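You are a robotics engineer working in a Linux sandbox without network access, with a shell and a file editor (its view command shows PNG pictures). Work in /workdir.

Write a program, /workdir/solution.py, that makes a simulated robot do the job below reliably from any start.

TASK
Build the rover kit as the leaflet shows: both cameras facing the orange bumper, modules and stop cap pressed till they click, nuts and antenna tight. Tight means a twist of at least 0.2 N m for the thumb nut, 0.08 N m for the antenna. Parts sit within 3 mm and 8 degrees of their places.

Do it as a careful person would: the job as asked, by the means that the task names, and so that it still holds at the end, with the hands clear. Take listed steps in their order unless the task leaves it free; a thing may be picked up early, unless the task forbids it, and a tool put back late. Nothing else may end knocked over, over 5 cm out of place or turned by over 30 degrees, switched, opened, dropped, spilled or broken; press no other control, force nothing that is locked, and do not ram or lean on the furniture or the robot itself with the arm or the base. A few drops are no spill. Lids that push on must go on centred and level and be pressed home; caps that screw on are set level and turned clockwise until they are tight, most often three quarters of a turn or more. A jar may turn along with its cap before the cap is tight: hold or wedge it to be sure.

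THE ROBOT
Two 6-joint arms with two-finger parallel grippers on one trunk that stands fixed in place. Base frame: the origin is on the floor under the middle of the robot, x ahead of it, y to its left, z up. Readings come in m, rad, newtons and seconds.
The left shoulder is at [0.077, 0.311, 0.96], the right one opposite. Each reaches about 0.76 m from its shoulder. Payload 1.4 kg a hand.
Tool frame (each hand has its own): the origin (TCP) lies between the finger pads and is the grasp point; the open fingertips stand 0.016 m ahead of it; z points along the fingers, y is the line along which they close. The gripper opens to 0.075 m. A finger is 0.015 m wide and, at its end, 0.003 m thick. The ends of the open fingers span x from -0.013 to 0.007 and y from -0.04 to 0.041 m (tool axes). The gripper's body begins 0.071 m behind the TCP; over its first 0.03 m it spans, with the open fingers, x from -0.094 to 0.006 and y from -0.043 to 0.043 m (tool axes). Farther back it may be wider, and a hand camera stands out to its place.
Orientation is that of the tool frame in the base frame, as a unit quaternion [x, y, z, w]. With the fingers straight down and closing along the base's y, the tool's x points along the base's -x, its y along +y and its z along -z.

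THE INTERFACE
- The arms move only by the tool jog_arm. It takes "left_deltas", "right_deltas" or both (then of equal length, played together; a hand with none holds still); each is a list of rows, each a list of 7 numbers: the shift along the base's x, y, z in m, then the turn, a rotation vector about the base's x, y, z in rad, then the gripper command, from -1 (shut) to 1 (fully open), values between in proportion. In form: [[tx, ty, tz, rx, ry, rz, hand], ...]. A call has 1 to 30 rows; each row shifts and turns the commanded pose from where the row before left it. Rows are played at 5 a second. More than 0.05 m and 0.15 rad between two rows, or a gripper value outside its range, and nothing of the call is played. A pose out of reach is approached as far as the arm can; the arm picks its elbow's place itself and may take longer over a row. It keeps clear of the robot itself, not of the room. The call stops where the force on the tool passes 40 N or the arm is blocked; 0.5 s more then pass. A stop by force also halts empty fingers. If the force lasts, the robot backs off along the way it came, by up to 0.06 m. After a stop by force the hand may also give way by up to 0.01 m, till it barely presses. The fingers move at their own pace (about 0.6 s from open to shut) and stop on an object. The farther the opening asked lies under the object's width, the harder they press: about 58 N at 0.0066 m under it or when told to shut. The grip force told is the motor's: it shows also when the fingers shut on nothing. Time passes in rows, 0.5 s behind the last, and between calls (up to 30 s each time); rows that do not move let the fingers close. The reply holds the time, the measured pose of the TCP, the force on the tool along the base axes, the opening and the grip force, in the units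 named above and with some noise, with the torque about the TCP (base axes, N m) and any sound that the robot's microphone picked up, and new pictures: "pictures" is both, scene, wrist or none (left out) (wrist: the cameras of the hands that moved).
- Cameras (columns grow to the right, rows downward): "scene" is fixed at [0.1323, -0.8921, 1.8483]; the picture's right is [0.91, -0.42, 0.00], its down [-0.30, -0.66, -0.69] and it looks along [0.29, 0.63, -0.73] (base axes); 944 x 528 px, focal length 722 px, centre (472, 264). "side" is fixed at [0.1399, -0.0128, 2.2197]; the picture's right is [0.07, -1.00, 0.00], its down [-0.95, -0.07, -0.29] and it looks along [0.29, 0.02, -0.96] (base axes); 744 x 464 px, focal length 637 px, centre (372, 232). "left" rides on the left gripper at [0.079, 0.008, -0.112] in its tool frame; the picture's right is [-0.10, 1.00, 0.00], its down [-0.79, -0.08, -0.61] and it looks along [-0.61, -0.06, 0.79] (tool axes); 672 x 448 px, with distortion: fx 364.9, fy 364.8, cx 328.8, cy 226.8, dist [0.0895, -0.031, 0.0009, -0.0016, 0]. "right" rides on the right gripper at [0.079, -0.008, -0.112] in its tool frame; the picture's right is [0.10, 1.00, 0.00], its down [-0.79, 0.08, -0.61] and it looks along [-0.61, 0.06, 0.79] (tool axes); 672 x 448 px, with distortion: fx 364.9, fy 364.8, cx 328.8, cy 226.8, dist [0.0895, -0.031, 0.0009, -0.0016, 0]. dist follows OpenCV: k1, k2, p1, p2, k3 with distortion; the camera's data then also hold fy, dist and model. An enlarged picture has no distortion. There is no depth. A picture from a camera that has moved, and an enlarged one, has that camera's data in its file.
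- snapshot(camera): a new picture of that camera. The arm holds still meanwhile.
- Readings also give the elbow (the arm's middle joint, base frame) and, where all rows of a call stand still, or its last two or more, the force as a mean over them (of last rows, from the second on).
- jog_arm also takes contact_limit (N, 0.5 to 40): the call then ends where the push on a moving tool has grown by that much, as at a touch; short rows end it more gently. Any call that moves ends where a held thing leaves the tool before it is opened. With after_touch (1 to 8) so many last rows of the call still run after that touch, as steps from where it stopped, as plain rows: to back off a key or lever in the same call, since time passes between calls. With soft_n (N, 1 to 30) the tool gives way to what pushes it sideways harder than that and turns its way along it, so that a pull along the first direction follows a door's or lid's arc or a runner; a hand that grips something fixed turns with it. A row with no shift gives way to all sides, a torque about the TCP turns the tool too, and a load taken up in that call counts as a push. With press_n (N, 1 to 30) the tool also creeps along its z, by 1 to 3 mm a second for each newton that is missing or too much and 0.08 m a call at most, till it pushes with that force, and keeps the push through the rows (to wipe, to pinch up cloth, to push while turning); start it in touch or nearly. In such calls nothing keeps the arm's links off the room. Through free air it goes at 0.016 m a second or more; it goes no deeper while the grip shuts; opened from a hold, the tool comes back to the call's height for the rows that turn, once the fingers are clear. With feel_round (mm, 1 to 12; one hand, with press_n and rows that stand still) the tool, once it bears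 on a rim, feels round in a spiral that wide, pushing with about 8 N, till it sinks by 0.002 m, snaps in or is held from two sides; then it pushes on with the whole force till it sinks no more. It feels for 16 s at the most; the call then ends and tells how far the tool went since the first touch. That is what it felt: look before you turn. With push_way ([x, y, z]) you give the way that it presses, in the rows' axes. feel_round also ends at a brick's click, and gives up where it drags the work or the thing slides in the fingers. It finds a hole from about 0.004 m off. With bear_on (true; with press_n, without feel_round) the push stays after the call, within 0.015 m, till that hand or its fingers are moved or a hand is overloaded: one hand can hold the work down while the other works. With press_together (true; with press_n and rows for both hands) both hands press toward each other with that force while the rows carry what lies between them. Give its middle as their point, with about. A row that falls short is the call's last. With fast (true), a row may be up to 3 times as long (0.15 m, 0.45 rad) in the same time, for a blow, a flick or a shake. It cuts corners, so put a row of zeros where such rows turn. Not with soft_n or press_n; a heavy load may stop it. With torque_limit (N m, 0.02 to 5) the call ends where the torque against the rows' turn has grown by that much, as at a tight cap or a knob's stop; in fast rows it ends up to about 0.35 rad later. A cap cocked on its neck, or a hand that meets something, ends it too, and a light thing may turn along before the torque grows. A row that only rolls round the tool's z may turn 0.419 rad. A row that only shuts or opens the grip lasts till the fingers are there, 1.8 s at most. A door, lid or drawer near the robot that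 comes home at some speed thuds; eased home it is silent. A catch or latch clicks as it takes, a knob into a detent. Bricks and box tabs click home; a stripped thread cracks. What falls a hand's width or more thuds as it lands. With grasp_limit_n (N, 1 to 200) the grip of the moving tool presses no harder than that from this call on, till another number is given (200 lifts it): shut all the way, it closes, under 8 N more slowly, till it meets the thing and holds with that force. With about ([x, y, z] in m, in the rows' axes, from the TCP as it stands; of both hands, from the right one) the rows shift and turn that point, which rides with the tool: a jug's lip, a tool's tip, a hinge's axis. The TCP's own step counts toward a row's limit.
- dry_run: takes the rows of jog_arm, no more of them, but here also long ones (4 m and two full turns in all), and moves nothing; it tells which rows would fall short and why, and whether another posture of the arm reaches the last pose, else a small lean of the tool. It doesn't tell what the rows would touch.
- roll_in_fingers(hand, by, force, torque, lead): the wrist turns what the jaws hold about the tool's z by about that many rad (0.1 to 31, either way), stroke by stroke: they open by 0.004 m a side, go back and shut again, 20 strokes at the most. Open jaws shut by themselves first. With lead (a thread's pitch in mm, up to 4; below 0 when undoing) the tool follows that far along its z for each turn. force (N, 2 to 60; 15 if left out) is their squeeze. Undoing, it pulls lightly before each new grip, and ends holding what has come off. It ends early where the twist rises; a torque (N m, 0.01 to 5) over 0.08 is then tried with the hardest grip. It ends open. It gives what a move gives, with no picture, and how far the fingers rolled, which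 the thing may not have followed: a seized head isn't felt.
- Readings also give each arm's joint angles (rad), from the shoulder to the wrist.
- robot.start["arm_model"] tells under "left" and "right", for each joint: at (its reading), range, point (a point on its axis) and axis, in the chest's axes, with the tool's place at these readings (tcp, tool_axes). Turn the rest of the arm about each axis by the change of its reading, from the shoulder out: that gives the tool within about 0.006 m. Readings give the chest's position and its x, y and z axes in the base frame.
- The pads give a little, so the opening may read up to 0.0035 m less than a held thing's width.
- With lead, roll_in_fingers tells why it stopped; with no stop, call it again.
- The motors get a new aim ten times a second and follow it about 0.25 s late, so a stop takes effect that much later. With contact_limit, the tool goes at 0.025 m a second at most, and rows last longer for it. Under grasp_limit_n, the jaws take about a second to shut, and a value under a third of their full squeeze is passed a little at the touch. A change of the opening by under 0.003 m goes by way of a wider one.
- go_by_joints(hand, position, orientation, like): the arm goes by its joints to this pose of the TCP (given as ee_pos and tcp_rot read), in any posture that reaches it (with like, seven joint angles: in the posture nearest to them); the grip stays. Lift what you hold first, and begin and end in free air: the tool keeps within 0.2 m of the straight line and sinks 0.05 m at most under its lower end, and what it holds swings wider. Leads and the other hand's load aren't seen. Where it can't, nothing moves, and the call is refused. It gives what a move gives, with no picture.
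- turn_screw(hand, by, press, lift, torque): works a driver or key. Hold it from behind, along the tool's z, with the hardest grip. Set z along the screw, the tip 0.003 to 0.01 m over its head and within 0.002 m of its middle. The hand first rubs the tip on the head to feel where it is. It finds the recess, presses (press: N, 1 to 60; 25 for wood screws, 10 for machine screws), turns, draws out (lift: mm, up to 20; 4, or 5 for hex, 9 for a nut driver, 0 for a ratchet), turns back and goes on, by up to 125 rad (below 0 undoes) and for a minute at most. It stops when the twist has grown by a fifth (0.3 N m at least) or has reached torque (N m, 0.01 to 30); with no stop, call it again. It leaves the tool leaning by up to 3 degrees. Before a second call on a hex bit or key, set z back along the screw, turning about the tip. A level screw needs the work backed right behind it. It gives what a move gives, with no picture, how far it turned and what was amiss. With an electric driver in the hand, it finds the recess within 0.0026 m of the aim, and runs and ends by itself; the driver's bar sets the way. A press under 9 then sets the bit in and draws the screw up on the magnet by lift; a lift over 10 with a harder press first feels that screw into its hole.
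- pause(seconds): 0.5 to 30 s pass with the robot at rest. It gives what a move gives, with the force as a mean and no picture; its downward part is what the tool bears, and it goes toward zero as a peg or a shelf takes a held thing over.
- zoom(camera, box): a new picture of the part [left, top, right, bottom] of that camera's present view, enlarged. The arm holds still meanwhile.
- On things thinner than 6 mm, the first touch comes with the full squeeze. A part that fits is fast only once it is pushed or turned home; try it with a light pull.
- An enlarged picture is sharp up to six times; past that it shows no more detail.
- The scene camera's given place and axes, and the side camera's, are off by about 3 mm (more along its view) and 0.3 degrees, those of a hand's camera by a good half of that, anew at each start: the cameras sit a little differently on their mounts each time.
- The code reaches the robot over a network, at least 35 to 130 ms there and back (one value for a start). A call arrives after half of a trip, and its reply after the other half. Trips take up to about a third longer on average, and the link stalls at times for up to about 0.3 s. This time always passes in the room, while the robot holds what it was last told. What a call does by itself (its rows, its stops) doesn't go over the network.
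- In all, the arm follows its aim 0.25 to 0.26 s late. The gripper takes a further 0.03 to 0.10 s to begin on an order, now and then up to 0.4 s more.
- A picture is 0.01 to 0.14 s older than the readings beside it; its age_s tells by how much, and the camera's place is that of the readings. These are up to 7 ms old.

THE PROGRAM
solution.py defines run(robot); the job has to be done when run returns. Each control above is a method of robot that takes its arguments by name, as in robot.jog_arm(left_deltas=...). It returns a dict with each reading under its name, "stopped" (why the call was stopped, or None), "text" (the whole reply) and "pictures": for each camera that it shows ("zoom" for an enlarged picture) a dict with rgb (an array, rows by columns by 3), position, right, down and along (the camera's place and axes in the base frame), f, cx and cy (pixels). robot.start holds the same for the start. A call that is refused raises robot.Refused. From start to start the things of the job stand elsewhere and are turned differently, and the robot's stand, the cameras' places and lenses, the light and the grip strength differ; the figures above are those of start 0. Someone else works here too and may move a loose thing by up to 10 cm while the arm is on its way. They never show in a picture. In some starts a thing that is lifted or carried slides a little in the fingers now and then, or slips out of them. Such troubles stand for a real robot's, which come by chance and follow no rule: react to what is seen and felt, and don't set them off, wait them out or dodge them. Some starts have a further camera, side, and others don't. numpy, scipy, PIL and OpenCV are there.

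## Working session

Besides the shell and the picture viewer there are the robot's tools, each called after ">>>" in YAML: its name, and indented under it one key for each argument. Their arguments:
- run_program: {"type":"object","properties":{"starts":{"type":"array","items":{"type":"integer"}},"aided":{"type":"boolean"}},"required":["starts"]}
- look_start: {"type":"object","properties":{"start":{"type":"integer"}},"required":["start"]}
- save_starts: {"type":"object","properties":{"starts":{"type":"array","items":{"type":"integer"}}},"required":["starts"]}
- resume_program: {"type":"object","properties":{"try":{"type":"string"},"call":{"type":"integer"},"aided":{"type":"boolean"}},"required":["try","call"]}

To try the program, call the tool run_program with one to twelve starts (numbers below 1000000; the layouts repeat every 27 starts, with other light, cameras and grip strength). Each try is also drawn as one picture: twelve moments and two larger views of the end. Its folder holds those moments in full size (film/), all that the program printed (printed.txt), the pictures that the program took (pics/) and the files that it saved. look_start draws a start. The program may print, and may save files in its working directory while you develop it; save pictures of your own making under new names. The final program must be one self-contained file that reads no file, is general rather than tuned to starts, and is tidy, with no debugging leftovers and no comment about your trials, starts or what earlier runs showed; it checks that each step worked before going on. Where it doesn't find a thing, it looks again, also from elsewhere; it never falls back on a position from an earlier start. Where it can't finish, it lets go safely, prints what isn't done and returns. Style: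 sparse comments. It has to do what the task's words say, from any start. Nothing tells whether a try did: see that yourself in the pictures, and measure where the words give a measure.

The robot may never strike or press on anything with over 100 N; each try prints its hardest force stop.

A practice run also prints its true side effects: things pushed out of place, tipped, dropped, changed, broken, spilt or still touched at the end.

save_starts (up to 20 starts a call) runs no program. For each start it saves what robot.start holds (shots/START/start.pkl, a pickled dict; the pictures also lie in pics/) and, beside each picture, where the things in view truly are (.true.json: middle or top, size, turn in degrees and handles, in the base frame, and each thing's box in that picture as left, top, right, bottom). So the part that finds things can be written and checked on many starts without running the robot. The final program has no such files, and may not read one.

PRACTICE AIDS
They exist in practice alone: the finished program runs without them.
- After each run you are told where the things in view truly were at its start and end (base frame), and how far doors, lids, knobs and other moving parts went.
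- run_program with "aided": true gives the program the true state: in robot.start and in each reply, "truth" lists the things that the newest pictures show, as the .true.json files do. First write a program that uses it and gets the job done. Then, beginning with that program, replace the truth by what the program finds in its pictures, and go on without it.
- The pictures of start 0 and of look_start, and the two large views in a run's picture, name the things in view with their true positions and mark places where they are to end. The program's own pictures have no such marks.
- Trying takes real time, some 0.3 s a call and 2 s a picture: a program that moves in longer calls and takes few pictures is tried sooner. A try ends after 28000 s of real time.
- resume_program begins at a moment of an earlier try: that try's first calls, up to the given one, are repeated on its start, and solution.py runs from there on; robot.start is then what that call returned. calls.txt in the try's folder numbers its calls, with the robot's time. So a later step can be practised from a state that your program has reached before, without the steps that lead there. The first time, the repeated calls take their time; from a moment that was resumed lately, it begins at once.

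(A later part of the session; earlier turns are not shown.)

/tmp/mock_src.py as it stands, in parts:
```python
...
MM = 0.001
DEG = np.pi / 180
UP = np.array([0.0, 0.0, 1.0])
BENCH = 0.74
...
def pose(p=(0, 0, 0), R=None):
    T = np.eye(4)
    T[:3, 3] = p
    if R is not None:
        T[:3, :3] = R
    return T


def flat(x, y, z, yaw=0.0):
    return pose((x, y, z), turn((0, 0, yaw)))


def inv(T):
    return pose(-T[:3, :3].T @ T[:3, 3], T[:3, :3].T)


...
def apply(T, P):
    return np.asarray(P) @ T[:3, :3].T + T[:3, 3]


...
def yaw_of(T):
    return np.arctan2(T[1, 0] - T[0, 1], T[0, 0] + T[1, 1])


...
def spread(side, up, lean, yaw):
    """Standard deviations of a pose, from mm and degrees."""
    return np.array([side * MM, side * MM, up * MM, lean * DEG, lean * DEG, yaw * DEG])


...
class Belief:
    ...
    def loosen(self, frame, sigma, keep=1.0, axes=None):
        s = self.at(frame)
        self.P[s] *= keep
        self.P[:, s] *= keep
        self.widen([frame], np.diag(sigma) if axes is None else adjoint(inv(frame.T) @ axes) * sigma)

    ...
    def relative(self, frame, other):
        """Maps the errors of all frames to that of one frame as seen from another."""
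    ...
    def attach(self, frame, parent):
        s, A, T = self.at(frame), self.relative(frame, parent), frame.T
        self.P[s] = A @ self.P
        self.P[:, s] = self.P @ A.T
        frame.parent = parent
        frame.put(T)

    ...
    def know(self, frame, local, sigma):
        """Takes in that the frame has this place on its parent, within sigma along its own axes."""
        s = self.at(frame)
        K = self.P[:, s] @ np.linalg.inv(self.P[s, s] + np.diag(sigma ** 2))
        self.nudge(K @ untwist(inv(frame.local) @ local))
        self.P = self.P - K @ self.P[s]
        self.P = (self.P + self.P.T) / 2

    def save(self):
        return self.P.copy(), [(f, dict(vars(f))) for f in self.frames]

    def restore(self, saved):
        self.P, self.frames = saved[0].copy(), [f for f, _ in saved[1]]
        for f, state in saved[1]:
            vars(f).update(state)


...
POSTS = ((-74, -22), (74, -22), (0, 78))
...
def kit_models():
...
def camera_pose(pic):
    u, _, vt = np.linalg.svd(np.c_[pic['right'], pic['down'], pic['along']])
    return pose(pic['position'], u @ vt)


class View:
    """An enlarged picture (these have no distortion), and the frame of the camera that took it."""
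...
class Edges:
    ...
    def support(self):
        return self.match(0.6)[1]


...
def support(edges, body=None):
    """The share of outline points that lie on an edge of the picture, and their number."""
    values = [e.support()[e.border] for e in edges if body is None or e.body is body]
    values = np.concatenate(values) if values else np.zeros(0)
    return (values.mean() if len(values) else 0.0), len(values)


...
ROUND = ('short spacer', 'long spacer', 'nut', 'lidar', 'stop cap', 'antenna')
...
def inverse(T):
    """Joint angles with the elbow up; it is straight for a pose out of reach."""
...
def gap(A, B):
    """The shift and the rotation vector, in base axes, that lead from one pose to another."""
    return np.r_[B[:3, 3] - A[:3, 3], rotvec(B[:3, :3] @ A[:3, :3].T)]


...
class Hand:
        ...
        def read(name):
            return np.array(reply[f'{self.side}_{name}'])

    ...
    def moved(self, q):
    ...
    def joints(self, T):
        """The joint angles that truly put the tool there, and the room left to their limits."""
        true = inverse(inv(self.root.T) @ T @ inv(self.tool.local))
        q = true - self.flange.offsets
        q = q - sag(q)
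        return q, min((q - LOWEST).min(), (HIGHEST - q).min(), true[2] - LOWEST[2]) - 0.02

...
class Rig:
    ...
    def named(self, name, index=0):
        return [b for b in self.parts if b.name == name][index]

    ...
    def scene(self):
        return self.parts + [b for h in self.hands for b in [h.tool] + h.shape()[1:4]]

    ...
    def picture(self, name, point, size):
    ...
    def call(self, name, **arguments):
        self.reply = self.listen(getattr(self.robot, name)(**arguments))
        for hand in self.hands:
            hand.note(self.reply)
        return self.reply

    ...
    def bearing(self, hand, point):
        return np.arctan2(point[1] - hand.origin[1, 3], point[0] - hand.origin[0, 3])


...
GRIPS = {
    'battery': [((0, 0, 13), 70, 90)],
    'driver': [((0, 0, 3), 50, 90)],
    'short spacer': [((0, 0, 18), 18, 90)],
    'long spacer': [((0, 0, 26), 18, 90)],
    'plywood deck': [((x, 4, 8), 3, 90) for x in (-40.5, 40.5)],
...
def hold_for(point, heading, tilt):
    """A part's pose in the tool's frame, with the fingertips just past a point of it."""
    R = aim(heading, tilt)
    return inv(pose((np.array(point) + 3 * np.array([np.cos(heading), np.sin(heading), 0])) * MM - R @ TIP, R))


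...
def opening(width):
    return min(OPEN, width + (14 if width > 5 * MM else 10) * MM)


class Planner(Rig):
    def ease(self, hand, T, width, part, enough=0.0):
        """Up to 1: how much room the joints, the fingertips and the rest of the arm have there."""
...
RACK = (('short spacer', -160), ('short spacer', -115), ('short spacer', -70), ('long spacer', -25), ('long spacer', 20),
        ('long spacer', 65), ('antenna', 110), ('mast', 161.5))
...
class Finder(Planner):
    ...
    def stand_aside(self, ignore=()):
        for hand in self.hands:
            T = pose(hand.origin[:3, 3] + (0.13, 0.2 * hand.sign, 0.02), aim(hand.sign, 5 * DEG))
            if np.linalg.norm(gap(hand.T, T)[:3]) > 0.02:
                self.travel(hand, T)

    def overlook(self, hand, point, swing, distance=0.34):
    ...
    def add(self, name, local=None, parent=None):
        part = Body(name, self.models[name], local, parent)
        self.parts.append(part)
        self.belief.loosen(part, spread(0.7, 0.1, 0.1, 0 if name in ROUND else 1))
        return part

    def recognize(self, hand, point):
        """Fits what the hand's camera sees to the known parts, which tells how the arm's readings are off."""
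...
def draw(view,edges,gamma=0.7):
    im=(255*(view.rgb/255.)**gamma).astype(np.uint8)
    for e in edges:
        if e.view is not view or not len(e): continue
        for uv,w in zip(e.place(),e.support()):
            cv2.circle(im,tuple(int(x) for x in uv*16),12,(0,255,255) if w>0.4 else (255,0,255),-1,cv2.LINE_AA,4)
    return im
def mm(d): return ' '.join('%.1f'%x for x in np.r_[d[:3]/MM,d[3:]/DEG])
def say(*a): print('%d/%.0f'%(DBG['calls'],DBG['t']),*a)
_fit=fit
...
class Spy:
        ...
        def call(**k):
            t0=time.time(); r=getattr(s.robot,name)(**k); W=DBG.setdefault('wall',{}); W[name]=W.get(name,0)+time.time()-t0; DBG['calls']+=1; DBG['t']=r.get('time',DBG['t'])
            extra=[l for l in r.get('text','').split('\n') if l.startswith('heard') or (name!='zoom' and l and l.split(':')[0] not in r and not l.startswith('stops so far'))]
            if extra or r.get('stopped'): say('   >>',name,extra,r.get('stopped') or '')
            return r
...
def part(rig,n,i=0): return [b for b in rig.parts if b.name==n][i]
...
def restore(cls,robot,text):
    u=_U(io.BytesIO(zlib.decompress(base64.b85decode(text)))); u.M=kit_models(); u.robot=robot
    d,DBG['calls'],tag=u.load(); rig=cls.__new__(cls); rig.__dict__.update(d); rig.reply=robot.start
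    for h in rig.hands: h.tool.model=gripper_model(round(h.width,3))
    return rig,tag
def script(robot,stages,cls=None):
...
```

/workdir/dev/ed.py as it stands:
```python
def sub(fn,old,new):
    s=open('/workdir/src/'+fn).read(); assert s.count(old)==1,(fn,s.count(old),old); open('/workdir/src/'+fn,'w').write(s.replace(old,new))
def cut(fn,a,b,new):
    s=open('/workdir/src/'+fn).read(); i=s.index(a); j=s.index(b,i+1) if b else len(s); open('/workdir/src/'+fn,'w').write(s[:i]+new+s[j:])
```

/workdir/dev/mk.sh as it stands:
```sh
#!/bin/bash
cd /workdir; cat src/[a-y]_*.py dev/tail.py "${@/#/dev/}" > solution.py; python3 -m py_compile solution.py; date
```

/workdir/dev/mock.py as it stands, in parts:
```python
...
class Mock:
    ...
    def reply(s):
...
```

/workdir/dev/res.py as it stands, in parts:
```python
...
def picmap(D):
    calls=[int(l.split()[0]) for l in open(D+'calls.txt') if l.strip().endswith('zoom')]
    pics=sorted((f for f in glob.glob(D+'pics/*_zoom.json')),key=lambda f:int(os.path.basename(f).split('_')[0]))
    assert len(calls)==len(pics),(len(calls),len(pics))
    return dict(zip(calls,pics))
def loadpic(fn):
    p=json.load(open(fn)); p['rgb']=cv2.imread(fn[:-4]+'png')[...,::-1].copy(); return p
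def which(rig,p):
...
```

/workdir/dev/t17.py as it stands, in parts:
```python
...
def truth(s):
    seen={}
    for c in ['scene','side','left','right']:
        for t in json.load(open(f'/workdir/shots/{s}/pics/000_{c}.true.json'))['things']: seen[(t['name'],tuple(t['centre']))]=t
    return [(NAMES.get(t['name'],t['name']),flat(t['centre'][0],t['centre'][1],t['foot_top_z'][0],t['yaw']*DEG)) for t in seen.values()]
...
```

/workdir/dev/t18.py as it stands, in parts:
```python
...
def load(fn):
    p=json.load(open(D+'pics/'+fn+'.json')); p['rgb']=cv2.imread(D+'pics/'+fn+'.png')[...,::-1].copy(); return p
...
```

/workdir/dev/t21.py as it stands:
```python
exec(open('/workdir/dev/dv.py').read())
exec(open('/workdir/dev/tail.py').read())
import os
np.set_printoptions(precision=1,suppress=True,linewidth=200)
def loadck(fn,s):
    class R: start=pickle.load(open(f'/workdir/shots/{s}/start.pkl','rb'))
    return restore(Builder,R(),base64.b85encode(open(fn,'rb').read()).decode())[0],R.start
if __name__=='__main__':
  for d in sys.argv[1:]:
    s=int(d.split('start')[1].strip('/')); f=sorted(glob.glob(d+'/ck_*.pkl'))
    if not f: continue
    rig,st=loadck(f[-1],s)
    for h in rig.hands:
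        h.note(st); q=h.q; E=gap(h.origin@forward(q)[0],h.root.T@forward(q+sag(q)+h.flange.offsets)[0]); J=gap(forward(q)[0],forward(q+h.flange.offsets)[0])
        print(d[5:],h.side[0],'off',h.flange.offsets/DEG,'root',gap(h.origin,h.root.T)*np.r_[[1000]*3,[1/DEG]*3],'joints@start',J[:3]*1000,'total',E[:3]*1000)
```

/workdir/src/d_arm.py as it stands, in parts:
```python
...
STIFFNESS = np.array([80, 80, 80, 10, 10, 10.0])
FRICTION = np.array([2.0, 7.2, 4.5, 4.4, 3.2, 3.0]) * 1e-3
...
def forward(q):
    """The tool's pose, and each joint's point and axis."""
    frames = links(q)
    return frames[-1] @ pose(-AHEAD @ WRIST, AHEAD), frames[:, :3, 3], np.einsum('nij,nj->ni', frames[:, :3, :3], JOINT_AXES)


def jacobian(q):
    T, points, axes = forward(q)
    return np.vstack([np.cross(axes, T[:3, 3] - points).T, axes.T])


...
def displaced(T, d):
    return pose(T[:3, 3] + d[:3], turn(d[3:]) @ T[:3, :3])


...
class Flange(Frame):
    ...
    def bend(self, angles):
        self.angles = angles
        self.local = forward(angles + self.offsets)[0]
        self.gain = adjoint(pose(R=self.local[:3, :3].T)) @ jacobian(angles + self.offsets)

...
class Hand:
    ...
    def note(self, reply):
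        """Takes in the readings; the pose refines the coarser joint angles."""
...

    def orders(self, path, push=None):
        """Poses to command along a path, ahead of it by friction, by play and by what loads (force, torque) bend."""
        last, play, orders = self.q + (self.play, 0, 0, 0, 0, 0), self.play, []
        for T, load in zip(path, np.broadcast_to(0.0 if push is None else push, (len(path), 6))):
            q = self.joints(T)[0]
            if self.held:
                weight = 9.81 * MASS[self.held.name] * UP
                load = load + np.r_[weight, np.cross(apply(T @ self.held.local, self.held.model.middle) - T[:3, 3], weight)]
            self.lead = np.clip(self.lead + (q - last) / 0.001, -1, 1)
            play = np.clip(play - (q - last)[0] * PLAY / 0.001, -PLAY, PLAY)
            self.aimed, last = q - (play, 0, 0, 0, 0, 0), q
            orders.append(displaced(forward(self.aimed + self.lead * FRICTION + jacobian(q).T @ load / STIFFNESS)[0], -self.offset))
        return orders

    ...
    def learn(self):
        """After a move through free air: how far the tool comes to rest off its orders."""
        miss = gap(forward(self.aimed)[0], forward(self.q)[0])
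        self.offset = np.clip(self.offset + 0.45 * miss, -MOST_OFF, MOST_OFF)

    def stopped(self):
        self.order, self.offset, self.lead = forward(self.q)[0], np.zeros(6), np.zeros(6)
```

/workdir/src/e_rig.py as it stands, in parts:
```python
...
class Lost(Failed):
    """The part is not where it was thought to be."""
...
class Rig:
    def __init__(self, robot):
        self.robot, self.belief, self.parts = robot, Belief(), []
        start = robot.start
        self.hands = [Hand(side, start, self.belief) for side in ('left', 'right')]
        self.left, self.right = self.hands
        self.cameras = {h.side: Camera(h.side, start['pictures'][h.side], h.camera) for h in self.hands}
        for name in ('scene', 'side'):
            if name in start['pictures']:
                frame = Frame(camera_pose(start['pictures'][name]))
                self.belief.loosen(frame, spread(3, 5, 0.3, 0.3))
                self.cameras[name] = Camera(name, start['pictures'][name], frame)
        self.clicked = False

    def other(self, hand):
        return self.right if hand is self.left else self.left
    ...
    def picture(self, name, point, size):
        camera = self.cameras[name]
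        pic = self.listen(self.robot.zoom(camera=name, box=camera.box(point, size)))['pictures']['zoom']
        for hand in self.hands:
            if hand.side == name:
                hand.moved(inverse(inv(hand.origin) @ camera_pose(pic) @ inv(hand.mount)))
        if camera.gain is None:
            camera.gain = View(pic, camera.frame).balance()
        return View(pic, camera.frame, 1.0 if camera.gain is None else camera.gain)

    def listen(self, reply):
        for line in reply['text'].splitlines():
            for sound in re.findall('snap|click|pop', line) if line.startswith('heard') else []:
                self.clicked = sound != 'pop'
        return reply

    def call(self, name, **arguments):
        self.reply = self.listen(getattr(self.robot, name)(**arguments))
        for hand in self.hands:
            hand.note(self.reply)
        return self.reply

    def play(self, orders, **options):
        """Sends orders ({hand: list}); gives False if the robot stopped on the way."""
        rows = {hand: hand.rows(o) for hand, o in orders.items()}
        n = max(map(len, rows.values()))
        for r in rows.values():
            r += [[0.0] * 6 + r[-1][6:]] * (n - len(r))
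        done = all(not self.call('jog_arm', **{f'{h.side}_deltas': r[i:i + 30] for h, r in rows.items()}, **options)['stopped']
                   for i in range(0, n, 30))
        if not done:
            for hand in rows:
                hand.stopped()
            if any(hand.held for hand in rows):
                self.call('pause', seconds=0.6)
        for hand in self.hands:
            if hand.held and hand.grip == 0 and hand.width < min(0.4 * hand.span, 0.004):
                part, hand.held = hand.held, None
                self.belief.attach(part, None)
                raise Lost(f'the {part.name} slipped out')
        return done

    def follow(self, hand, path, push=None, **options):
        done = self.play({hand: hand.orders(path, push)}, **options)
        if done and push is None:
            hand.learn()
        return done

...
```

```bash
cd /workdir/dev; ls /tmp/mock/; python - <<'EOF'
import json,numpy as np
W=json.load(open('worlds.json'))
for k,w in W.items():
    d={}
    for n,T in w: T=np.array(T); d.setdefault(n,[]).append('%.0f,%.0f,%.0f'%(T[0,3]*1000,T[1,3]*1000,np.degrees(np.arctan2(T[1,0],T[0,0]))))
    print(k,' '.join('%s %s'%(n[:5],'/'.join(v)) for n,v in d.items() if n in('rack','stereo camera','lidar','stop cap','plywood deck','top deck','computer')))
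EOF
cat > t31.py <<'EOF'
exec(open('/workdir/dev/t21.py').read().split("if __name__")[0])
rig,st=loadck('/workdir/runs/019_start1/ck_0365.pkl',1)
base=rig.named('base'); print(base.T[:3,3],yaw_of(base.T)/DEG,rig.named('rack').T[:3,3])
nut=rig.named('nut')
def arc(hand,T,name,tilt,q3):
    point,width=GRIPS[name][0][:2]; best=[]; run=[]
    for a in np.arange(80,-81,-4):
        G=pose(T[:3,3])@inv(hold_for(point,rig.bearing(hand,T[:3,3])+a*DEG,tilt*DEG))
        run=run+[a] if hand.joints(G)[0][2]>q3*DEG and Planner.ease(rig,hand,G,opening(width*MM),nut,0.55)>0.55 else []
        best=max(best,run,key=len)
    return '%d..%d'%(best[0],best[-1]) if best else '-'
for x in (0.6,0.63):
  for yaw in (-35,-52,-70):
    base.local=flat(x,0.04,BENCH,yaw*DEG)
    for i,p in enumerate(POSTS):
        T=base.T@pose(np.array([*p,145.5])*MM)
        print(x,yaw,i,' | '.join(h.side[0]+' '+' '.join(arc(h,T,'nut',t,-50) for t in (44,50,56,62,68,74)) for h in rig.hands))
EOF
OMP_NUM_THREADS=1 python t31.py
```

```text
10
2
ck_0008.pkl
ck_0022.pkl
ck_0023.pkl
ck_0030.pkl
ck_0050.pkl
ck_0052.pkl
ck_0053.pkl
ck_0074.pkl
ck_0076.pkl
ck_0082.pkl
ck_0097.pkl
ck_0100.pkl
ck_0101.pkl
ck_0103.pkl
ck_0111.pkl
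ck_0115.pkl
ck_0127.pkl
ck_0128.pkl
ck_0130.pkl
ck_0140.pkl
ck_0143.pkl
ck_0154.pkl
ck_0155.pkl
ck_0167.pkl
ck_0170.pkl
ck_0180.pkl
ck_0181.pkl
ck_0194.pkl
ck_0197.pkl
ck_0209.pkl
ck_0210.pkl
ck_0225.pkl
ck_0226.pkl
ck_0227.pkl
ck_0233.pkl
ck_0234.pkl
ck_0237.pkl
ck_0243.pkl
ck_0253.pkl
ck_0260.pkl
ck_0261.pkl
ck_0287.pkl
ck_0288.pkl
ck_0289.pkl
ck_0314.pkl
ck_0316.pkl
ck_0317.pkl
ck_0339.pkl
ck_0344.pkl
ck_0366.pkl
ck_0371.pkl
ck_0386.pkl
ck_0391.pkl
log.pkl
v0002.jpg
v0004.jpg
v0006.jpg
v0007.jpg
v0008.jpg
v0009.jpg
v001.jpg
v0010.jpg
v0011.jpg
v0012.jpg
v0013.jpg
v0014.jpg
v0015.jpg
v0016.jpg
v0017.jpg
v0018.jpg
v0019.jpg
v002.jpg
v0020.jpg
v0021.jpg
v0022.jpg
v0023.jpg
v0024.jpg
v0025.jpg
v0026.jpg
v0027.jpg
v0028.jpg
v0029.jpg
v003.jpg
v0030.jpg
v0031.jpg
v0032.jpg
v0033.jpg
v0034.jpg
v0035.jpg
v0036.jpg
v0037.jpg
v0038.jpg
v0039.jpg
v004.jpg
v0040.jpg
v0041.jpg
v0042.jpg
v0043.jpg
v0044.jpg
v0045.jpg
v0046.jpg
v0047.jpg
v0048.jpg
v0049.jpg
v005.jpg
v0050.jpg
v0051.jpg
v0052.jpg
v0053.jpg
v0054.jpg
v0055.jpg
v0056.jpg
v0057.jpg
v0058.jpg
v0059.jpg
v006.jpg
v0060.jpg
v0061.jpg
v0062.jpg
v0063.jpg
v0064.jpg
v0065.jpg
v0066.jpg
v0067.jpg
v0068.jpg
v0069.jpg
v007.jpg
v0070.jpg
v0071.jpg
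v0072.jpg
v0073.jpg
v0074.jpg
v0075.jpg
v0076.jpg
v0077.jpg
v0078.jpg
v0079.jpg
v008.jpg
v0080.jpg
v0081.jpg
v0084.jpg
v0085.jpg
v0086.jpg
v0087.jpg
v0088.jpg
v0089.jpg
v009.jpg
v0090.jpg
v0093.jpg
v0094.jpg
v0095.jpg
v0096.jpg
v0097.jpg
v0098.jpg
v0099.jpg
v010.jpg
v0100.jpg
v0103.jpg
v0104.jpg
v0105.jpg
v0106.jpg
v0107.jpg
v0108.jpg
v011.jpg
v0111.jpg
v0112.jpg
v0113.jpg
v0119.jpg
v012.jpg
v0120.jpg
v0121.jpg
v0122.jpg
v0123.jpg
v0124.jpg
v013.jpg
v014.jpg
v015.jpg
v016.jpg
v017.jpg
v018.jpg
v019.jpg
0 plywo 694,268,-87 top d 677,-204,-89 compu 611,434,-78 stere 451,-230,-113 rack 465,57,-91 lidar 683,-350,-90 stop  550,-200,-90
1 plywo 668,268,-90 top d 665,-200,-87 compu 654,417,-97 stere 442,-217,-96 rack 468,42,-92 lidar 653,-348,-90 stop  503,-223,-90
2 plywo 690,270,-89 top d 668,-188,-90 compu 677,437,-85 stere 470,-253,-85 rack 470,30,-83 lidar 683,-340,-90 stop  523,-228,-90
3 plywo 653,268,-89 top d 665,-175,-87 compu 630,423,-74 stere 442,-197,-85 rack 471,72,-89 lidar 743,-350,-90 stop  495,-200,-90
4 plywo 633,265,-90 top d 674,-203,-85 compu 706,431,-103 stere 442,-261,-79 rack 469,42,-88 lidar 743,-343,-90 stop  495,-253,-90
5 plywo 666,253,-87 top d 669,-191,-95 compu 736,420,-112 stere 443,-212,-101 rack 469,60,-85 lidar 658,-353,-90
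6 plywo 668,268,-90 top d 677,-186,-87 compu 690,423,-117 stere 447,-234,-90 rack 465,20,-87 lidar 653,-348,-90 stop  515,-290,-90
7 plywo 668,268,-94 top d 669,-180,-100 compu 662,432,-111 stere 473,-207,-105 rack 462,48,-89 lidar 740,-318,-90 stop  523,-198,-90
8 plywo 700,274,-90 top d 687,-208,-90 compu 626,429,-98 stere 472,-177,-76 rack 481,76,-89 lidar 688,-333,-90
9 plywo 673,265,-97 top d 681,-201,-93 compu 690,438,-85 stere 474,-239,-82 rack 492,68,-92 lidar 663,-375,-90 stop  538,-240,-90
10 plywo 680,272,-97 top d 692,-188,-99 compu 661,433,-86 stere 465,-253,-62 rack 475,42,-84 lidar 783,-345,-90 stop  540,-238,-90
11 plywo 664,258,-84 top d 681,-194,-87 compu 638,431,-93 stere 535,-152,-87 rack 466,20,-86 lidar 673,-345,-90 stop  540,-285,-90
12 plywo 668,268,-90 top d 675,-187,-91 compu 617,436,-100 stere 438,-250,-96 rack 457,44,-85 lidar 783,-373,-90 stop  530,-265,-90
13 plywo 711,280,-89 top d 658,-197,-90 compu 698,433,-104 stere 471,-226,-95 rack 474,37,-89 lidar 668,-345,-90 stop  518,-213,-90
14 plywo 680,276,-95 top d 682,-194,-88 compu 621,432,-88 stere 452,-250,-64 rack 491,76,-86 lidar 698,-368,-90 stop  523,-233,-90
15 plywo 665,271,-84 top d 663,-191,-84 compu 649,429,-87 stere 474,-200,-82 rack 459,72,-86 lidar 768,-338,-90 stop  525,-240,-90
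16 plywo 645,260,-78 top d 671,-202,-88 compu 629,430,-82 stere 433,-254,-91 rack 467,31,-92 lidar 733,-373,-90 stop  543,-225,-90
[0.6 0.  0.7] -52.57513423953137 [0.5 0.  0.7]
0.6 -35 0 l 64..-64 68..-68 68..-68 72..-72 72..-68 72..-68 | r 44..-44 52..-52 56..-56 60..-60 64..-64 12..-64
0.6 -35 1 l - - - 28..24 36..24 44..32 | r - 24..-24 36..-36 44..-28 48..-28 52..-20
0.6 -35 2 l 16..-16 36..-36 28..-44 20..-12 -32..-56 -36..-60 | r - - - - -28..-28 -
0.6 -52 0 l 64..-64 68..-68 68..-68 72..-72 72..-72 72..-72 | r 32..-32 44..-44 52..-52 56..-56 60..-60 12..-60
0.6 -52 1 l - - 24..4 36..12 40..12 32..16 | r 20..-20 36..-36 44..-44 52..-44 56..-44 60..12
0.6 -52 2 l - 20..-20 12..-36 4..-28 8..-8 -52..-52 | r - - - - - -
0.6 -70 0 l 64..-64 64..-64 68..-68 68..-68 68..-68 68..-68 | r 12..-12 32..-32 44..-44 40..-48 40..-52 32..-56
0.6 -70 1 l - 20..-20 32..-12 40..-8 44..-8 32..0 | r 36..-36 48..-48 52..-52 56..-56 -16..-60 64..24
0.6 -70 2 l - - -4..-24 -12..-36 -8..-28 - | r - - - - - -
0.63 -35 0 l 56..-56 60..-60 64..-64 64..-64 68..-68 68..-68 | r 32..-32 44..-44 48..-48 56..-56 56..-56 4..-60
0.63 -35 1 l - - - - 24..24 32..32 | r - - 20..-20 32..-28 40..-28 44..-20
0.63 -35 2 l - 12..-12 28..-32 20..-12 24..4 -36..-52 | r - - - - - -
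0.63 -52 0 l 56..-56 60..-60 64..-64 64..-64 68..-68 68..-68 | r 12..-12 32..-32 44..-44 48..-48 52..-52 52..-56
0.63 -52 1 l - - - 20..8 32..8 40..16 | r - 20..-20 32..-36 44..-44 48..-44 52..-36
0.63 -52 2 l - - 12..-16 4..-28 8..-12 - | r - - - - - -
0.63 -70 0 l 52..-52 56..-56 60..-60 64..-64 64..-64 68..-68 | r - 16..-16 32..-32 40..-40 40..-48 36..-52
0.63 -70 1 l - - 16..-16 32..-8 40..-8 28..0 | r 16..-16 36..-36 44..-44 48..-48 56..-56 56..8
0.63 -70 2 l - - - -12..-20 -12..-28 - | r - - - - - -
```

```bash
cd /workdir/dev; cat > batch.py <<'EOF'
# true camera poses of a hand's pictures: batch.py RUN START side
exec(open('/workdir/dev/res.py').read().split("if __name__=='__main__':\n    run,s,ck")[0])
run,s,side=sys.argv[1],int(sys.argv[2]),sys.argv[3]; D=f'/workdir/runs/{run}_start{s}/'
M=picmap(D); cks=sorted(int(f[-8:-4]) for f in glob.glob(D+'ck_*.pkl')); out=[]; cur=None
TR=truth(s); ims=[]
for c,fn in M.items():
    if c>int(sys.argv[4]): break
    ck=max([k for k in cks if k<c] or [cks[0]])
    if ck!=cur:
        rig,st=loadck(D+'ck_%04d.pkl'%ck,s); cur=ck; h=getattr(rig,side)
        for b in rig.parts:
            for n,T in TR:
                if n==b.name and b.parent is None and n!='base' and np.linalg.norm(T[:2,3]-b.T[:2,3])<0.01: rig.belief.know(b,flat(*T[:2,3],b.T[2,3],yaw_of(b.T) if n in ROUND else yaw_of(T)),spread(0.4,0.1,0.1,0.4))
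    p=json.load(open(fn))
    if which(rig,p)!=side: continue
    p=loadpic(fn); keep=rig.belief.save(); q0=h.q
    h.moved(inverse(inv(h.origin)@camera_pose(p)@inv(h.mount))); v=View(p,h.camera,rig.cameras[side].gain); C0=h.camera.T; st0=rig.belief.save(); best=None
    for k in (1,4,10):
        rig.belief.restore(st0); rig.belief.loosen(h.tool,k*spread(2,2,0.5,0.5))
        e=_fit(rig.belief,[v],rig.parts,rig.parts+[h.tool],1500+500*k); su=support(e)
        if best is None or su[0]>best[0][0]+0.03:
            A=rig.belief.relative(h.camera,None); best=su,h.camera.T,A@rig.belief.P@A.T,draw(v,e)
        if best[0][0]>0.68: break
    print(c,'q',h.q/DEG,'sup %.2f/%d'%best[0],'vs belief',mm(gap(C0,best[1])),'| vs read',mm(gap(camera_pose(p),best[1])),flush=True)
    out.append(dict(c=c,q=h.q,sup=best[0],C=best[1],cov=best[2],read=camera_pose(p),mount=h.mount,origin=h.origin)); rig.belief.restore(keep); h.q=q0
pickle.dump(out,open(f'/tmp/batch_{s}_{side}.pkl','wb'))
EOF
(OMP_NUM_THREADS=1 timeout 550 python batch.py 019 5 right 245 > /tmp/b5r.txt 2>&1 &  OMP_NUM_THREADS=1 timeout 550 python batch.py 019 12 right 520 > /tmp/b12r.txt 2>&1; wait); cat /tmp/b5r.txt
```

```text
31 q [  3.6  29.7 -11.6  60.4  -0.4   1.5] sup 0.73/976 vs belief 8.2 4.7 9.5 0.4 -3.4 0.3 | vs read 14.5 -9.0 9.5 1.1 10.2 1.6
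33 q [ 17.9  50.1 -46.2  55.4  21.8 -45.4] sup 0.75/1030 vs belief -2.6 0.2 0.2 -0.1 -0.3 -0.2 | vs read -4.2 -21.0 -30.0 -3.0 13.2 1.8
35 q [ 2.8 24.2 -8.8 50.7 -2.2  3.7] sup 0.72/788 vs belief 8.4 7.1 10.5 0.1 -3.1 0.5 | vs read 10.3 -6.1 3.5 0.8 10.5 2.3
36 q [ 2.8 24.1 -8.8 50.7 -2.2  3.7] sup 0.47/70 vs belief -7.3 -8.8 9.7 0.2 -1.8 3.5 | vs read -5.4 -22.0 2.7 0.5 11.8 5.3
41 q [ 18.   44.7 -14.    1.8  27.5 -25.6] sup 0.68/721 vs belief 15.1 4.2 22.0 0.7 -3.8 -0.9 | vs read 9.4 -19.4 -20.3 -3.0 9.5 2.0
53 q [ 21.5  35.2   3.  -11.2  27.9 -23.4] sup 0.33/768 vs belief 6.4 1.8 -15.0 5.1 -4.6 -2.4 | vs read 1.7 -24.5 -59.4 0.6 8.4 1.1
70 q [ 35.1  32.1  14.2 -25.2 -17.6  13.2] sup 0.31/759 vs belief -0.4 -15.5 -0.2 4.9 -3.0 -1.8 | vs read -3.5 -52.0 -43.4 -2.7 8.9 1.8
81 q [ 12.5  42.9 -14.8  17.9  41.5 -47.9] sup 0.43/327 vs belief -27.4 -10.3 -40.3 6.6 -7.4 -6.8 | vs read -36.1 -28.8 -80.8 5.0 6.0 -3.2
84 q [ 12.5  42.9 -14.7  17.8  41.5 -47.9] sup 0.49/543 vs belief 15.5 4.0 18.1 0.9 -4.1 -0.6 | vs read 6.8 -14.5 -22.4 -1.3 9.2 2.3
91 q [ 12.5  42.9 -14.7  17.8  41.5 -47.9] sup 0.41/566 vs belief 11.1 8.6 17.7 0.8 -4.3 -1.3 | vs read 2.4 -9.9 -22.8 -1.3 9.1 1.7
102 q [ 11.6  53.1 -37.6  49.3  48.8 -75.1] sup 0.60/710 vs belief 10.3 2.9 20.1 1.0 -4.0 -0.3 | vs read 0.4 -12.8 -20.6 -0.5 9.4 1.8
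105 q [ 11.6  53.1 -37.7  49.4  48.8 -75.1] sup 0.50/804 vs belief 10.9 3.9 17.0 1.3 -4.1 -0.3 | vs read 0.9 -11.8 -23.7 -0.3 9.3 1.9
113 q [ 11.5  53.2 -37.8  49.4  48.8 -75.1] sup 0.49/811 vs belief 11.2 8.9 15.7 1.3 -4.1 -0.4 | vs read 1.3 -6.8 -25.0 -0.3 9.3 1.8
124 q [  2.4  46.  -50.3  56.1  45.7 -56.8] sup 0.11/56 vs belief 1.2 -0.2 0.3 0.1 -0.4 -0.7 | vs read -1.8 -6.1 -38.3 0.5 12.9 2.1
127 q [  2.4  46.1 -50.5  56.1  45.7 -56.8] sup 0.72/75 vs belief 6.2 -0.6 5.6 0.5 -3.4 -0.6 | vs read 3.2 -6.6 -33.0 0.8 9.9 2.3
136 q [  2.5  46.  -50.2  56.1  45.7 -56.9] sup 0.36/381 vs belief 2.4 -5.2 12.4 0.1 -3.5 -0.4 | vs read -0.7 -11.2 -26.1 0.4 9.8 2.5
145 q [  2.5  45.9 -50.   56.   45.7 -56.9] sup 0.73/173 vs belief -3.0 7.7 3.4 0.4 -3.8 -0.7 | vs read -5.7 -1.1 -35.1 0.8 9.4 1.8
148 q [  2.5  45.9 -50.   56.1  45.7 -56.9] sup 0.76/387 vs belief -1.7 2.9 4.9 0.4 -3.8 -0.5 | vs read -4.4 -5.9 -33.5 0.8 9.4 1.9
155 q [ 36.2  63.1 -48.   54.2 -43.   68.1] sup 0.16/413 vs belief 0.1 2.8 0.1 0.2 0.3 0.9 | vs read -9.9 -36.8 -31.8 -6.5 12.8 2.7
156 q [  2.5  45.9 -50.1  56.1  45.7 -56.9] sup 0.56/762 vs belief 0.4 4.6 6.2 0.4 -3.3 -0.5 | vs read -2.3 -4.2 -32.3 0.8 9.8 1.9
167 q [ 25.7  26.  -10.9  15.8  29.  -26.8] sup 0.29/19 vs belief 4.4 -1.4 0.5 -0.1 -0.7 -1.2 | vs read 1.6 -27.8 -42.5 -5.6 12.0 2.0
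170 q [ 25.7  26.  -10.9  15.9  29.  -26.8] sup 0.40/87 vs belief 5.3 2.5 3.7 -0.6 -0.5 -4.7 | vs read 2.5 -23.9 -39.3 -5.6 12.4 -1.5
173 q [ 25.7  26.  -10.9  15.8  29.  -26.8] sup 0.28/148 vs belief 5.2 0.0 18.4 -3.3 -0.3 -4.5 | vs read 2.4 -26.4 -24.6 -8.4 12.7 -1.5
180 q [ 25.7  26.  -10.8  15.8  29.  -26.9] sup 0.43/427 vs belief 18.6 -17.0 33.4 1.8 -1.9 -0.7 | vs read 15.8 -43.5 -9.6 -3.7 10.7 2.8
192 q [ 18.7  18.8  -0.5  14.9  29.  -28.4] sup 0.18/724 vs belief -9.2 2.0 1.2 -2.2 4.4 1.5 | vs read -12.5 -20.0 -38.4 -6.1 17.4 4.7
195 q [ 18.7  18.8  -0.5  14.9  29.  -28.4] sup 0.13/652 vs belief 0.4 -1.5 -0.1 -0.7 0.4 -0.1 | vs read -3.0 -23.5 -39.7 -4.6 13.5 3.1
204 q [ 18.8  18.8  -0.6  15.   29.  -28.4] sup 0.17/679 vs belief 0.1 0.1 -3.4 0.4 0.0 0.8 | vs read -3.2 -22.0 -43.1 -3.6 13.0 4.1
206 q [ 15.6  25.8  20.4  18.7  18.4 -59.2] sup 0.37/618 vs belief 14.7 -4.4 -1.7 7.2 -5.1 -0.9 | vs read 9.5 -27.4 -29.6 5.0 8.1 2.0
209 q [18.1 -0.9 21.7 44.7 -1.2  6.9] sup 0.70/987 vs belief 14.1 8.8 10.5 1.1 -2.9 0.1 | vs read 13.9 -15.8 3.7 -1.6 10.3 2.3
210 q [18.1 -0.9 21.7 44.7 -1.2  6.9] sup 0.68/423 vs belief 14.6 6.6 11.0 1.4 -2.8 0.3 | vs read 14.4 -18.0 4.3 -1.4 10.4 2.6
212 q [ -0.1  17.8  39.6   8.6  40.1 -74.2] sup 0.62/1068 vs belief 20.2 11.1 14.9 0.1 -3.9 -0.5 | vs read 9.4 -1.3 -15.9 1.3 9.0 1.7
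216 q [ 16.9 -10.5  30.8  45.4  -1.7   8.1] sup 0.69/911 vs belief 14.1 9.1 9.9 1.2 -3.0 -0.1 | vs read 14.0 -15.6 4.5 -1.2 10.3 2.1
217 q [ 16.8 -10.5  30.8  45.4  -1.6   8. ] sup 0.66/422 vs belief 13.7 6.3 9.7 1.3 -3.0 0.1 | vs read 13.6 -18.4 4.2 -1.1 10.2 2.4
219 q [ -0.1  17.4  40.4   8.7  40.2 -75.1] sup 0.64/1035 vs belief 21.1 12.0 14.5 0.1 -4.0 -0.4 | vs read 10.2 -0.5 -16.2 1.4 9.0 1.7
223 q [ 17.1 -11.5  31.8  45.3  -1.6   7.9] sup 0.69/895 vs belief 14.1 8.8 10.0 1.2 -3.0 -0.1 | vs read 14.1 -16.1 4.7 -1.3 10.3 2.1
224 q [ 17.2 -11.5  31.8  45.3  -1.6   7.9] sup 0.61/434 vs belief 14.1 -2.2 13.8 2.3 -2.6 0.9 | vs read 14.0 -27.1 8.4 -0.3 10.6 3.3
226 q [  0.1  17.4  40.5   8.5  39.9 -74.6] sup 0.65/1041 vs belief 20.9 11.2 14.7 0.1 -3.9 -0.5 | vs read 10.1 -1.5 -15.9 1.3 9.0 1.7
229 q [15.3 -8.4 29.2 44.9 -1.3  7.2] sup 0.70/943 vs belief 13.4 9.7 9.7 1.1 -3.0 0.1 | vs read 13.2 -13.9 4.1 -1.1 10.3 2.4
230 q [15.5 -8.4 29.2 44.9 -1.2  7.1] sup 0.64/447 vs belief 14.7 2.0 12.1 1.8 -2.7 0.7 | vs read 14.4 -21.8 6.5 -0.4 10.6 3.0
232 q [  5.4  -5.2  26.5  47.5   4.9 -37.5] sup 0.68/635 vs belief 14.0 8.6 11.1 0.4 -3.1 0.1 | vs read 17.1 -7.5 -1.8 0.6 10.2 2.2
233 q [  5.4  -5.2  26.5  47.5   4.9 -37.5] sup 0.59/379 vs belief 15.7 2.6 11.3 1.2 -2.8 0.6 | vs read 18.8 -13.5 -1.7 1.3 10.5 2.8
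234 q [  5.4  -5.2  26.5  47.5   4.9 -37.5] sup 0.68/314 vs belief 13.0 6.7 9.5 0.6 -3.5 0.4 | vs read 16.1 -9.4 -3.5 0.7 9.8 2.6
236 q [22.8 -4.6 25.5 46.2 -7.1 38.4] sup 0.74/1091 vs belief 13.1 10.2 11.8 1.3 -2.8 0.4 | vs read 12.3 -18.0 2.7 -2.5 10.3 2.3
237 q [22.9 -4.5 25.4 46.2 -7.1 38.3] sup 0.64/438 vs belief 11.6 4.6 15.2 2.0 -2.6 0.9 | vs read 10.8 -23.7 6.2 -1.8 10.4 2.9
239 q [ 2.3 24.6 -9.1 49.7 -1.8  4.2] sup 0.74/675 vs belief 9.9 6.2 12.2 -0.0 -2.8 0.1 | vs read 10.2 -6.8 3.9 0.8 10.4 2.3
240 q [ 2.2 24.9 -9.5 50.2 -1.5  3.9] sup 0.69/151 vs belief 8.2 8.4 12.0 0.0 -2.9 -0.4 | vs read 8.7 -4.5 3.9 1.0 10.3 1.8
241 q [ 2.1 24.9 -9.5 50.4 -1.6  3.8] sup 0.79/199 vs belief 9.1 7.6 12.0 -0.1 -2.8 -0.2 | vs read 9.7 -5.3 4.1 0.9 10.4 2.0
242 q [ 2.1 24.9 -9.5 50.4 -1.6  3.8] sup 0.44/37 vs belief -2.6 -2.1 -3.0 1.0 -5.1 0.1 | vs read -2.0 -14.9 -11.0 1.9 8.1 2.4
243 q [ 2.1 24.9 -9.5 50.4 -1.6  3.8] sup 0.80/49 vs belief 4.9 -1.9 7.1 1.1 -3.1 0.1 | vs read 5.4 -14.8 -0.9 2.0 10.1 2.4
244 q [ 2.1 24.9 -9.5 50.4 -1.6  3.8] sup 0.00/0 vs belief 0.0 0.0 0.0 0.0 0.0 0.0 | vs read 0.5 -12.9 -8.0 1.0 13.2 2.2
245 q [ 2.1 24.9 -9.5 50.4 -1.6  3.8] sup 0.00/0 vs belief 0.0 0.0 0.0 0.0 0.0 0.0 | vs read 0.5 -12.9 -8.0 1.0 13.2 2.2
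```

```bash
cd /workdir/dev; python - <<'EOF'
exec(open('/workdir/dev/res.py').read().split("if __name__=='__main__':\n    run,s,ck")[0])
M=picmap('/workdir/runs/019_start5/'); print([(c,json.load(open(M[c]))['age_s']) for c in (31,33,35,41)])
EOF
cat > e15.py <<'EOF'
def run(robot):
    def go(rig):
        rig.models=kit_models(); rig.parts=[]; h=rig.right
        for n,T in WORLD:
            p=rig.add(n,np.array(T))
            for small,x in RACK if n=='rack' else []: rig.add(small,flat(x*MM,0,8*MM),p)
        rig.stand_aside()
        a=np.array([0.56,-0.28,BENCH]); b=apply(rig.named('base').T,0.05*UP)
        rig.overlook(h,a,0); rig.call('pause',seconds=1); rig.recognize(h,a); rig.recognize(h,a)
        def probe(p):
            for k in range(3):
                if k: rig.call('pause',seconds=0.5)
                T=h.T; v=rig.picture(h.side,p,1.0); st=rig.belief.save(); C=h.camera.T
                rig.belief.loosen(h.tool,spread(8,8,2,2)); e=_fit(rig.belief,[v],rig.parts,rig.scene(),5000)
                say(k,'q',h.q/DEG,'sup %.2f'%support(e)[0],'err',mm(gap(C,h.camera.T))); rig.belief.restore(st)
        for sw in (40,55,25,40):
            rig.overlook(h,b,sw); probe(b)
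            rig.overlook(h,a,0); probe(a)
    script(robot,[('go',go)],Builder)
EOF
python - <<'EOF'
import json
W=json.load(open('/workdir/dev/worlds.json'))['5']
open('/workdir/dev/w.py','w').write('WORLD=%r\n'%W)
EOF
./mk.sh w.py e15.py
```

```text
[(31, 0.019), (33, 0.03), (35, 0.016), (41, 0.021)]
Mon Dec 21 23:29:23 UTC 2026
```

>>> run_program:
  starts: [5]

```text
start 5: the program ran to its end; ended at 92 s after 53 calls; force stops 0; side effects: none; picture: runs/021_start5/film.png
truly, at the start (base frame, m): rover base middle [0.652, 0.033, 0.82], turned -84.0 degrees; short spacer middle [0.454, 0.219, 0.766], turned -85.0 degrees; long spacer middle [0.467, 0.084, 0.773], turned -85.0 degrees; short spacer middle [0.458, 0.174, 0.766], turned -85.0 degrees; long spacer middle [0.471, 0.04, 0.773], turned -85.0 degrees; short spacer middle [0.462, 0.129, 0.766], turned -85.0 degrees; long spacer middle [0.475, -0.005, 0.773], turned -85.0 degrees; plywood deck middle [0.666, 0.253, 0.764], turned -87.0 degrees; top deck middle [0.669, -0.191, 0.767], turned -95.0 degrees; rover battery middle [0.525, 0.328, 0.753], turned -82.0 degrees; rover computer middle [0.736, 0.42, 0.753], turned -112.0 degrees; camera mast middle [0.484, -0.103, 0.799], turned -85.0 degrees; motor driver middle [0.521, 0.434, 0.752], turned -79.0 degrees; stereo camera middle [0.443, -0.212, 0.753], turned -101.0 degrees; thumb nut middle [0.478, -0.358, 0.748], turned 164.0 degrees; thumb nut middle [0.53, -0.32, 0.748], turned 173.0 degrees
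truly, at the end (base frame, m): rover base middle [0.652, 0.033, 0.82], turned -84.0 degrees; short spacer middle [0.454, 0.219, 0.766], turned -85.0 degrees; long spacer middle [0.467, 0.084, 0.773], turned -85.0 degrees; short spacer middle [0.458, 0.174, 0.766], turned -85.0 degrees; long spacer middle [0.471, 0.04, 0.773], turned -85.0 degrees; short spacer middle [0.462, 0.129, 0.766], turned -85.0 degrees; long spacer middle [0.475, -0.005, 0.773], turned -85.0 degrees; plywood deck middle [0.666, 0.253, 0.764], turned -87.0 degrees; top deck middle [0.669, -0.191, 0.767], turned -95.0 degrees; rover battery middle [0.525, 0.328, 0.753], turned -82.0 degrees; rover computer middle [0.736, 0.42, 0.753], turned -112.0 degrees; camera mast middle [0.484, -0.103, 0.799], turned -85.0 degrees; motor driver middle [0.521, 0.434, 0.752], turned -79.0 degrees; stereo camera middle [0.443, -0.212, 0.753], turned -101.0 degrees; thumb nut middle [0.478, -0.358, 0.748], turned 164.0 degrees; thumb nut middle [0.53, -0.32, 0.748], turned 173.0 degrees
0.1 0.2 0.2
33/57 1 q [ 22.7  37.3 -23.8  39.6  13.6 -26.7] sup 0.78 err -0.7 -4.4 -2.8 -0.1 0.2 0.3
35/60 2 q [ 22.7  37.3 -23.8  39.6  13.6 -26.7] sup 0.79 err -0.6 -4.3 -2.9 -0.1 0.2 0.3
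37/65 0 q [ 4.2 20.4  0.9 47.8 -1.6  3.2] sup 0.70 err 1.0 0.4 -1.2 0.2 0.3 0.3
39/68 1 q [ 4.3 20.5  0.8 47.8 -2.1  3.7] sup 0.69 err 0.9 0.4 -1.0 0.1 0.3 0.3
41/70 2 q [ 4.3 20.5  0.8 47.8 -2.1  3.7] sup 0.69 err 0.8 0.4 -0.9 0.1 0.3 0.3
43/76 0 q [ 17.8  48.9 -45.1  54.1  21.8 -45.8] sup 0.47 err -7.9 -7.5 -27.1 -1.4 5.6 1.3
45/78 1 q [ 17.9  49.1 -45.4  54.8  21.8 -45.7] sup 0.76 err -10.7 -6.2 -4.9 -0.0 0.1 0.2
47/81 2 q [ 17.9  49.1 -45.4  54.8  21.8 -45.7] sup 0.76 err -10.7 -6.3 -4.9 -0.0 0.1 0.2
49/86 0 q [ 4.5 20.8  0.  48.7 -2.1  3.4] sup 0.71 err 1.2 0.7 -0.9 0.1 0.3 0.3
51/89 1 q [ 4.5 20.8  0.1 48.7 -2.2  3.4] sup 0.69 err 1.1 0.7 -0.8 0.1 0.3 0.3
53/92 2 q [ 4.5 20.8  0.1 48.7 -2.2  3.4] sup 0.69 err 1.1 0.6 -0.9 0.1 0.3 0.3
53/92 wall {'jog_arm': 43, 'pause': 41, 'zoom': 58} cpu 47
```

```bash
cd /workdir; cat runs/021_start5/printed.txt | cut -c1-200
```

```text
8/17 0 q [ 17.8  49.7 -45.4  55.   22.2 -45.6] sup 0.55 err -13.2 -13.0 -8.9 -2.0 3.6 0.8
10/20 1 q [ 17.8  49.7 -45.8  55.8  22.2 -45.7] sup 0.75 err -11.6 -5.9 -5.4 0.1 0.2 0.2
12/22 2 q [ 17.8  49.7 -45.8  55.8  22.2 -45.7] sup 0.76 err -11.6 -5.9 -5.3 0.0 0.2 0.2
14/28 0 q [ 4.3 20.4  0.  49.  -1.9  3.5] sup 0.70 err 0.6 0.5 -1.0 0.0 0.3 0.4
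16/30 1 q [ 4.3 20.4  0.1 49.  -2.   3.5] sup 0.70 err 0.6 0.6 -0.9 0.1 0.3 0.3
18/33 2 q [ 4.3 20.4  0.1 49.  -2.   3.5] sup 0.70 err 0.7 0.6 -0.9 0.1 0.2 0.3
19/33 0 q [ 4.3 20.4  0.1 49.  -2.   3.5] sup 0.70 err 0.6 0.6 -1.0 0.1 0.2 0.3
21/38 1 q [ 4.3 20.4  0.1 49.  -2.   3.5] sup 0.70 err 0.7 0.4 -0.9 0.1 0.3 0.3
23/41 2 q [ 4.3 20.4  0.1 49.  -2.   3.5] sup 0.70 err 0.6 0.5 -0.9 0.1 0.3 0.3
25/44 0 q [ 4.3 20.8  0.6 48.3 -2.3  3.6] sup 0.69 err 1.2 0.4 -0.1 0.0 0.3 0.3
27/46 1 q [ 4.3 20.9  0.6 48.3 -2.4  3.5] sup 0.69 err 1.2 0.5 -0.2 0.1 0.3 0.3
29/49 2 q [ 4.3 20.9  0.6 48.3 -2.4  3.5] sup 0.69 err 1.3 0.5 -0.1 0.1 0.3 0.3
31/54 0 q [ 22.7  37.3 -23.8  39.6  13.6 -26.7] sup 0.78 err -0.7 -4.5 -2.8 -0.1 0.2 0.2
33/57 1 q [ 22.7  37.3 -23.8  39.6  13.6 -26.7] sup 0.78 err -0.7 -4.4 -2.8 -0.1 0.2 0.3
35/60 2 q [ 22.7  37.3 -23.8  39.6  13.6 -26.7] sup 0.79 err -0.6 -4.3 -2.9 -0.1 0.2 0.3
37/65 0 q [ 4.2 20.4  0.9 47.8 -1.6  3.2] sup 0.70 err 1.0 0.4 -1.2 0.2 0.3 0.3
39/68 1 q [ 4.3 20.5  0.8 47.8 -2.1  3.7] sup 0.69 err 0.9 0.4 -1.0 0.1 0.3 0.3
41/70 2 q [ 4.3 20.5  0.8 47.8 -2.1  3.7] sup 0.69 err 0.8 0.4 -0.9 0.1 0.3 0.3
43/76 0 q [ 17.8  48.9 -45.1  54.1  21.8 -45.8] sup 0.47 err -7.9 -7.5 -27.1 -1.4 5.6 1.3
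45/78 1 q [ 17.9  49.1 -45.4  54.8  21.8 -45.7] sup 0.76 err -10.7 -6.2 -4.9 -0.0 0.1 0.2
47/81 2 q [ 17.9  49.1 -45.4  54.8  21.8 -45.7] sup 0.76 err -10.7 -6.3 -4.9 -0.0 0.1 0.2
49/86 0 q [ 4.5 20.8  0.  48.7 -2.1  3.4] sup 0.71 err 1.2 0.7 -0.9 0.1 0.3 0.3
51/89 1 q [ 4.5 20.8  0.1 48.7 -2.2  3.4] sup 0.69 err 1.1 0.7 -0.8 0.1 0.3 0.3
53/92 2 q [ 4.5 20.8  0.1 48.7 -2.2  3.4] sup 0.69 err 1.1 0.6 -0.9 0.1 0.3 0.3
53/92 wall {'jog_arm': 43, 'pause': 41, 'zoom': 58} cpu 47
                                                                                                                                                                                                        
```

```bash
cd /workdir/dev; cat ed.py; cp -r ../src /workdir/dev/src_ctx5; cat > p1.py <<'EOF'
exec(open('/workdir/dev/ed.py').read())
sub('d_arm.py','''    def orders(self, path, push=None):
        """Poses to command along a path, ahead of it by friction, by play and by what loads (force, torque) bend."""''','''    def orders(self, path, push=None, paced=True):
        """Poses to command along a path, ahead of it by friction, by play and by what loads (force, torque) bend."""''')
sub('d_arm.py','''            self.aimed, last = q - (play, 0, 0, 0, 0, 0), q
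            orders.append(displaced(forward(self.aimed + self.lead * FRICTION + jacobian(q).T @ load / STIFFNESS)[0], -self.offset))
''','''            self.aimed = q - (play, 0, 0, 0, 0, 0)
            ahead = self.aimed + self.lead * FRICTION + jacobian(q).T @ load / STIFFNESS
            # An outstretched arm sways if its elbow has to hurry.
            n = 1 + int(paced * abs(q - last)[2] / np.interp(min(q[2], last[2]), (-0.85, -0.2), (0.055, 0.25)))
            orders += [displaced(forward(ahead + (last - q) * i / n)[0], -self.offset) for i in range(n)][::-1]
            last = q
''')
sub('d_arm.py','''self.offset + 0.45 * miss,''','''self.offset + np.interp(self.q[2], (-1.05, -0.75), (0.15, 0.45)) * miss,''')
sub('e_rig.py','''        self.clicked = False

''','''        self.clicked, self.resting = False, True

''')
sub('e_rig.py','''        camera = self.cameras[name]
        pic =''','''        camera = self.cameras[name]
        if not self.resting:
            self.call('pause', seconds=0.5)
        pic =''')
cut('e_rig.py','    def call(self','    def follow(self','''    def call(self, name, **arguments):
        self.reply = self.listen(getattr(self.robot, name)(**arguments))
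        self.resting = name == 'pause'
        for hand in self.hands:
            hand.note(self.reply)
            if self.reply['stopped'] and f'{hand.side}_deltas' in arguments:
                hand.stopped()
        for hand in self.hands:
            if hand.held and hand.grip == 0 and hand.width < min(0.4 * hand.span, 0.004):
                part, hand.held = hand.held, None
                self.belief.attach(part, None)
                raise Lost(f'the {part.name} slipped out')
        return not self.reply['stopped']

    def play(self, orders, **options):
        """Sends orders ({hand: list}); gives False if the robot stopped on the way."""
        for first in range(0, max(map(len, orders.values())), 22):
            rows = {hand: hand.rows(o[first:first + 22] or [hand.order]) for hand, o in orders.items()}
            n = max(map(len, rows.values()))
            for r in rows.values():
                r += [[0.0] * 6 + r[-1][6:]] * (n - len(r))
            for i in range(0, n, 30):
                if not self.call('jog_arm', **{f'{h.side}_deltas': r[i:i + 30] for h, r in rows.items()}, **options):
                    stop = self.reply
                    if any(hand.held for hand in rows):
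                        self.call('pause', seconds=0.6)
                    self.reply = stop
                    return False
        return True

''')
EOF
echo
```

```text
def sub(fn,old,new):
    s=open('/workdir/src/'+fn).read(); assert s.count(old)==1,(fn,s.count(old),old); open('/workdir/src/'+fn,'w').write(s.replace(old,new))
def cut(fn,a,b,new):
    s=open('/workdir/src/'+fn).read(); i=s.index(a); j=s.index(b,i+1) if b else len(s); open('/workdir/src/'+fn,'w').write(s[:i]+new+s[j:])
```

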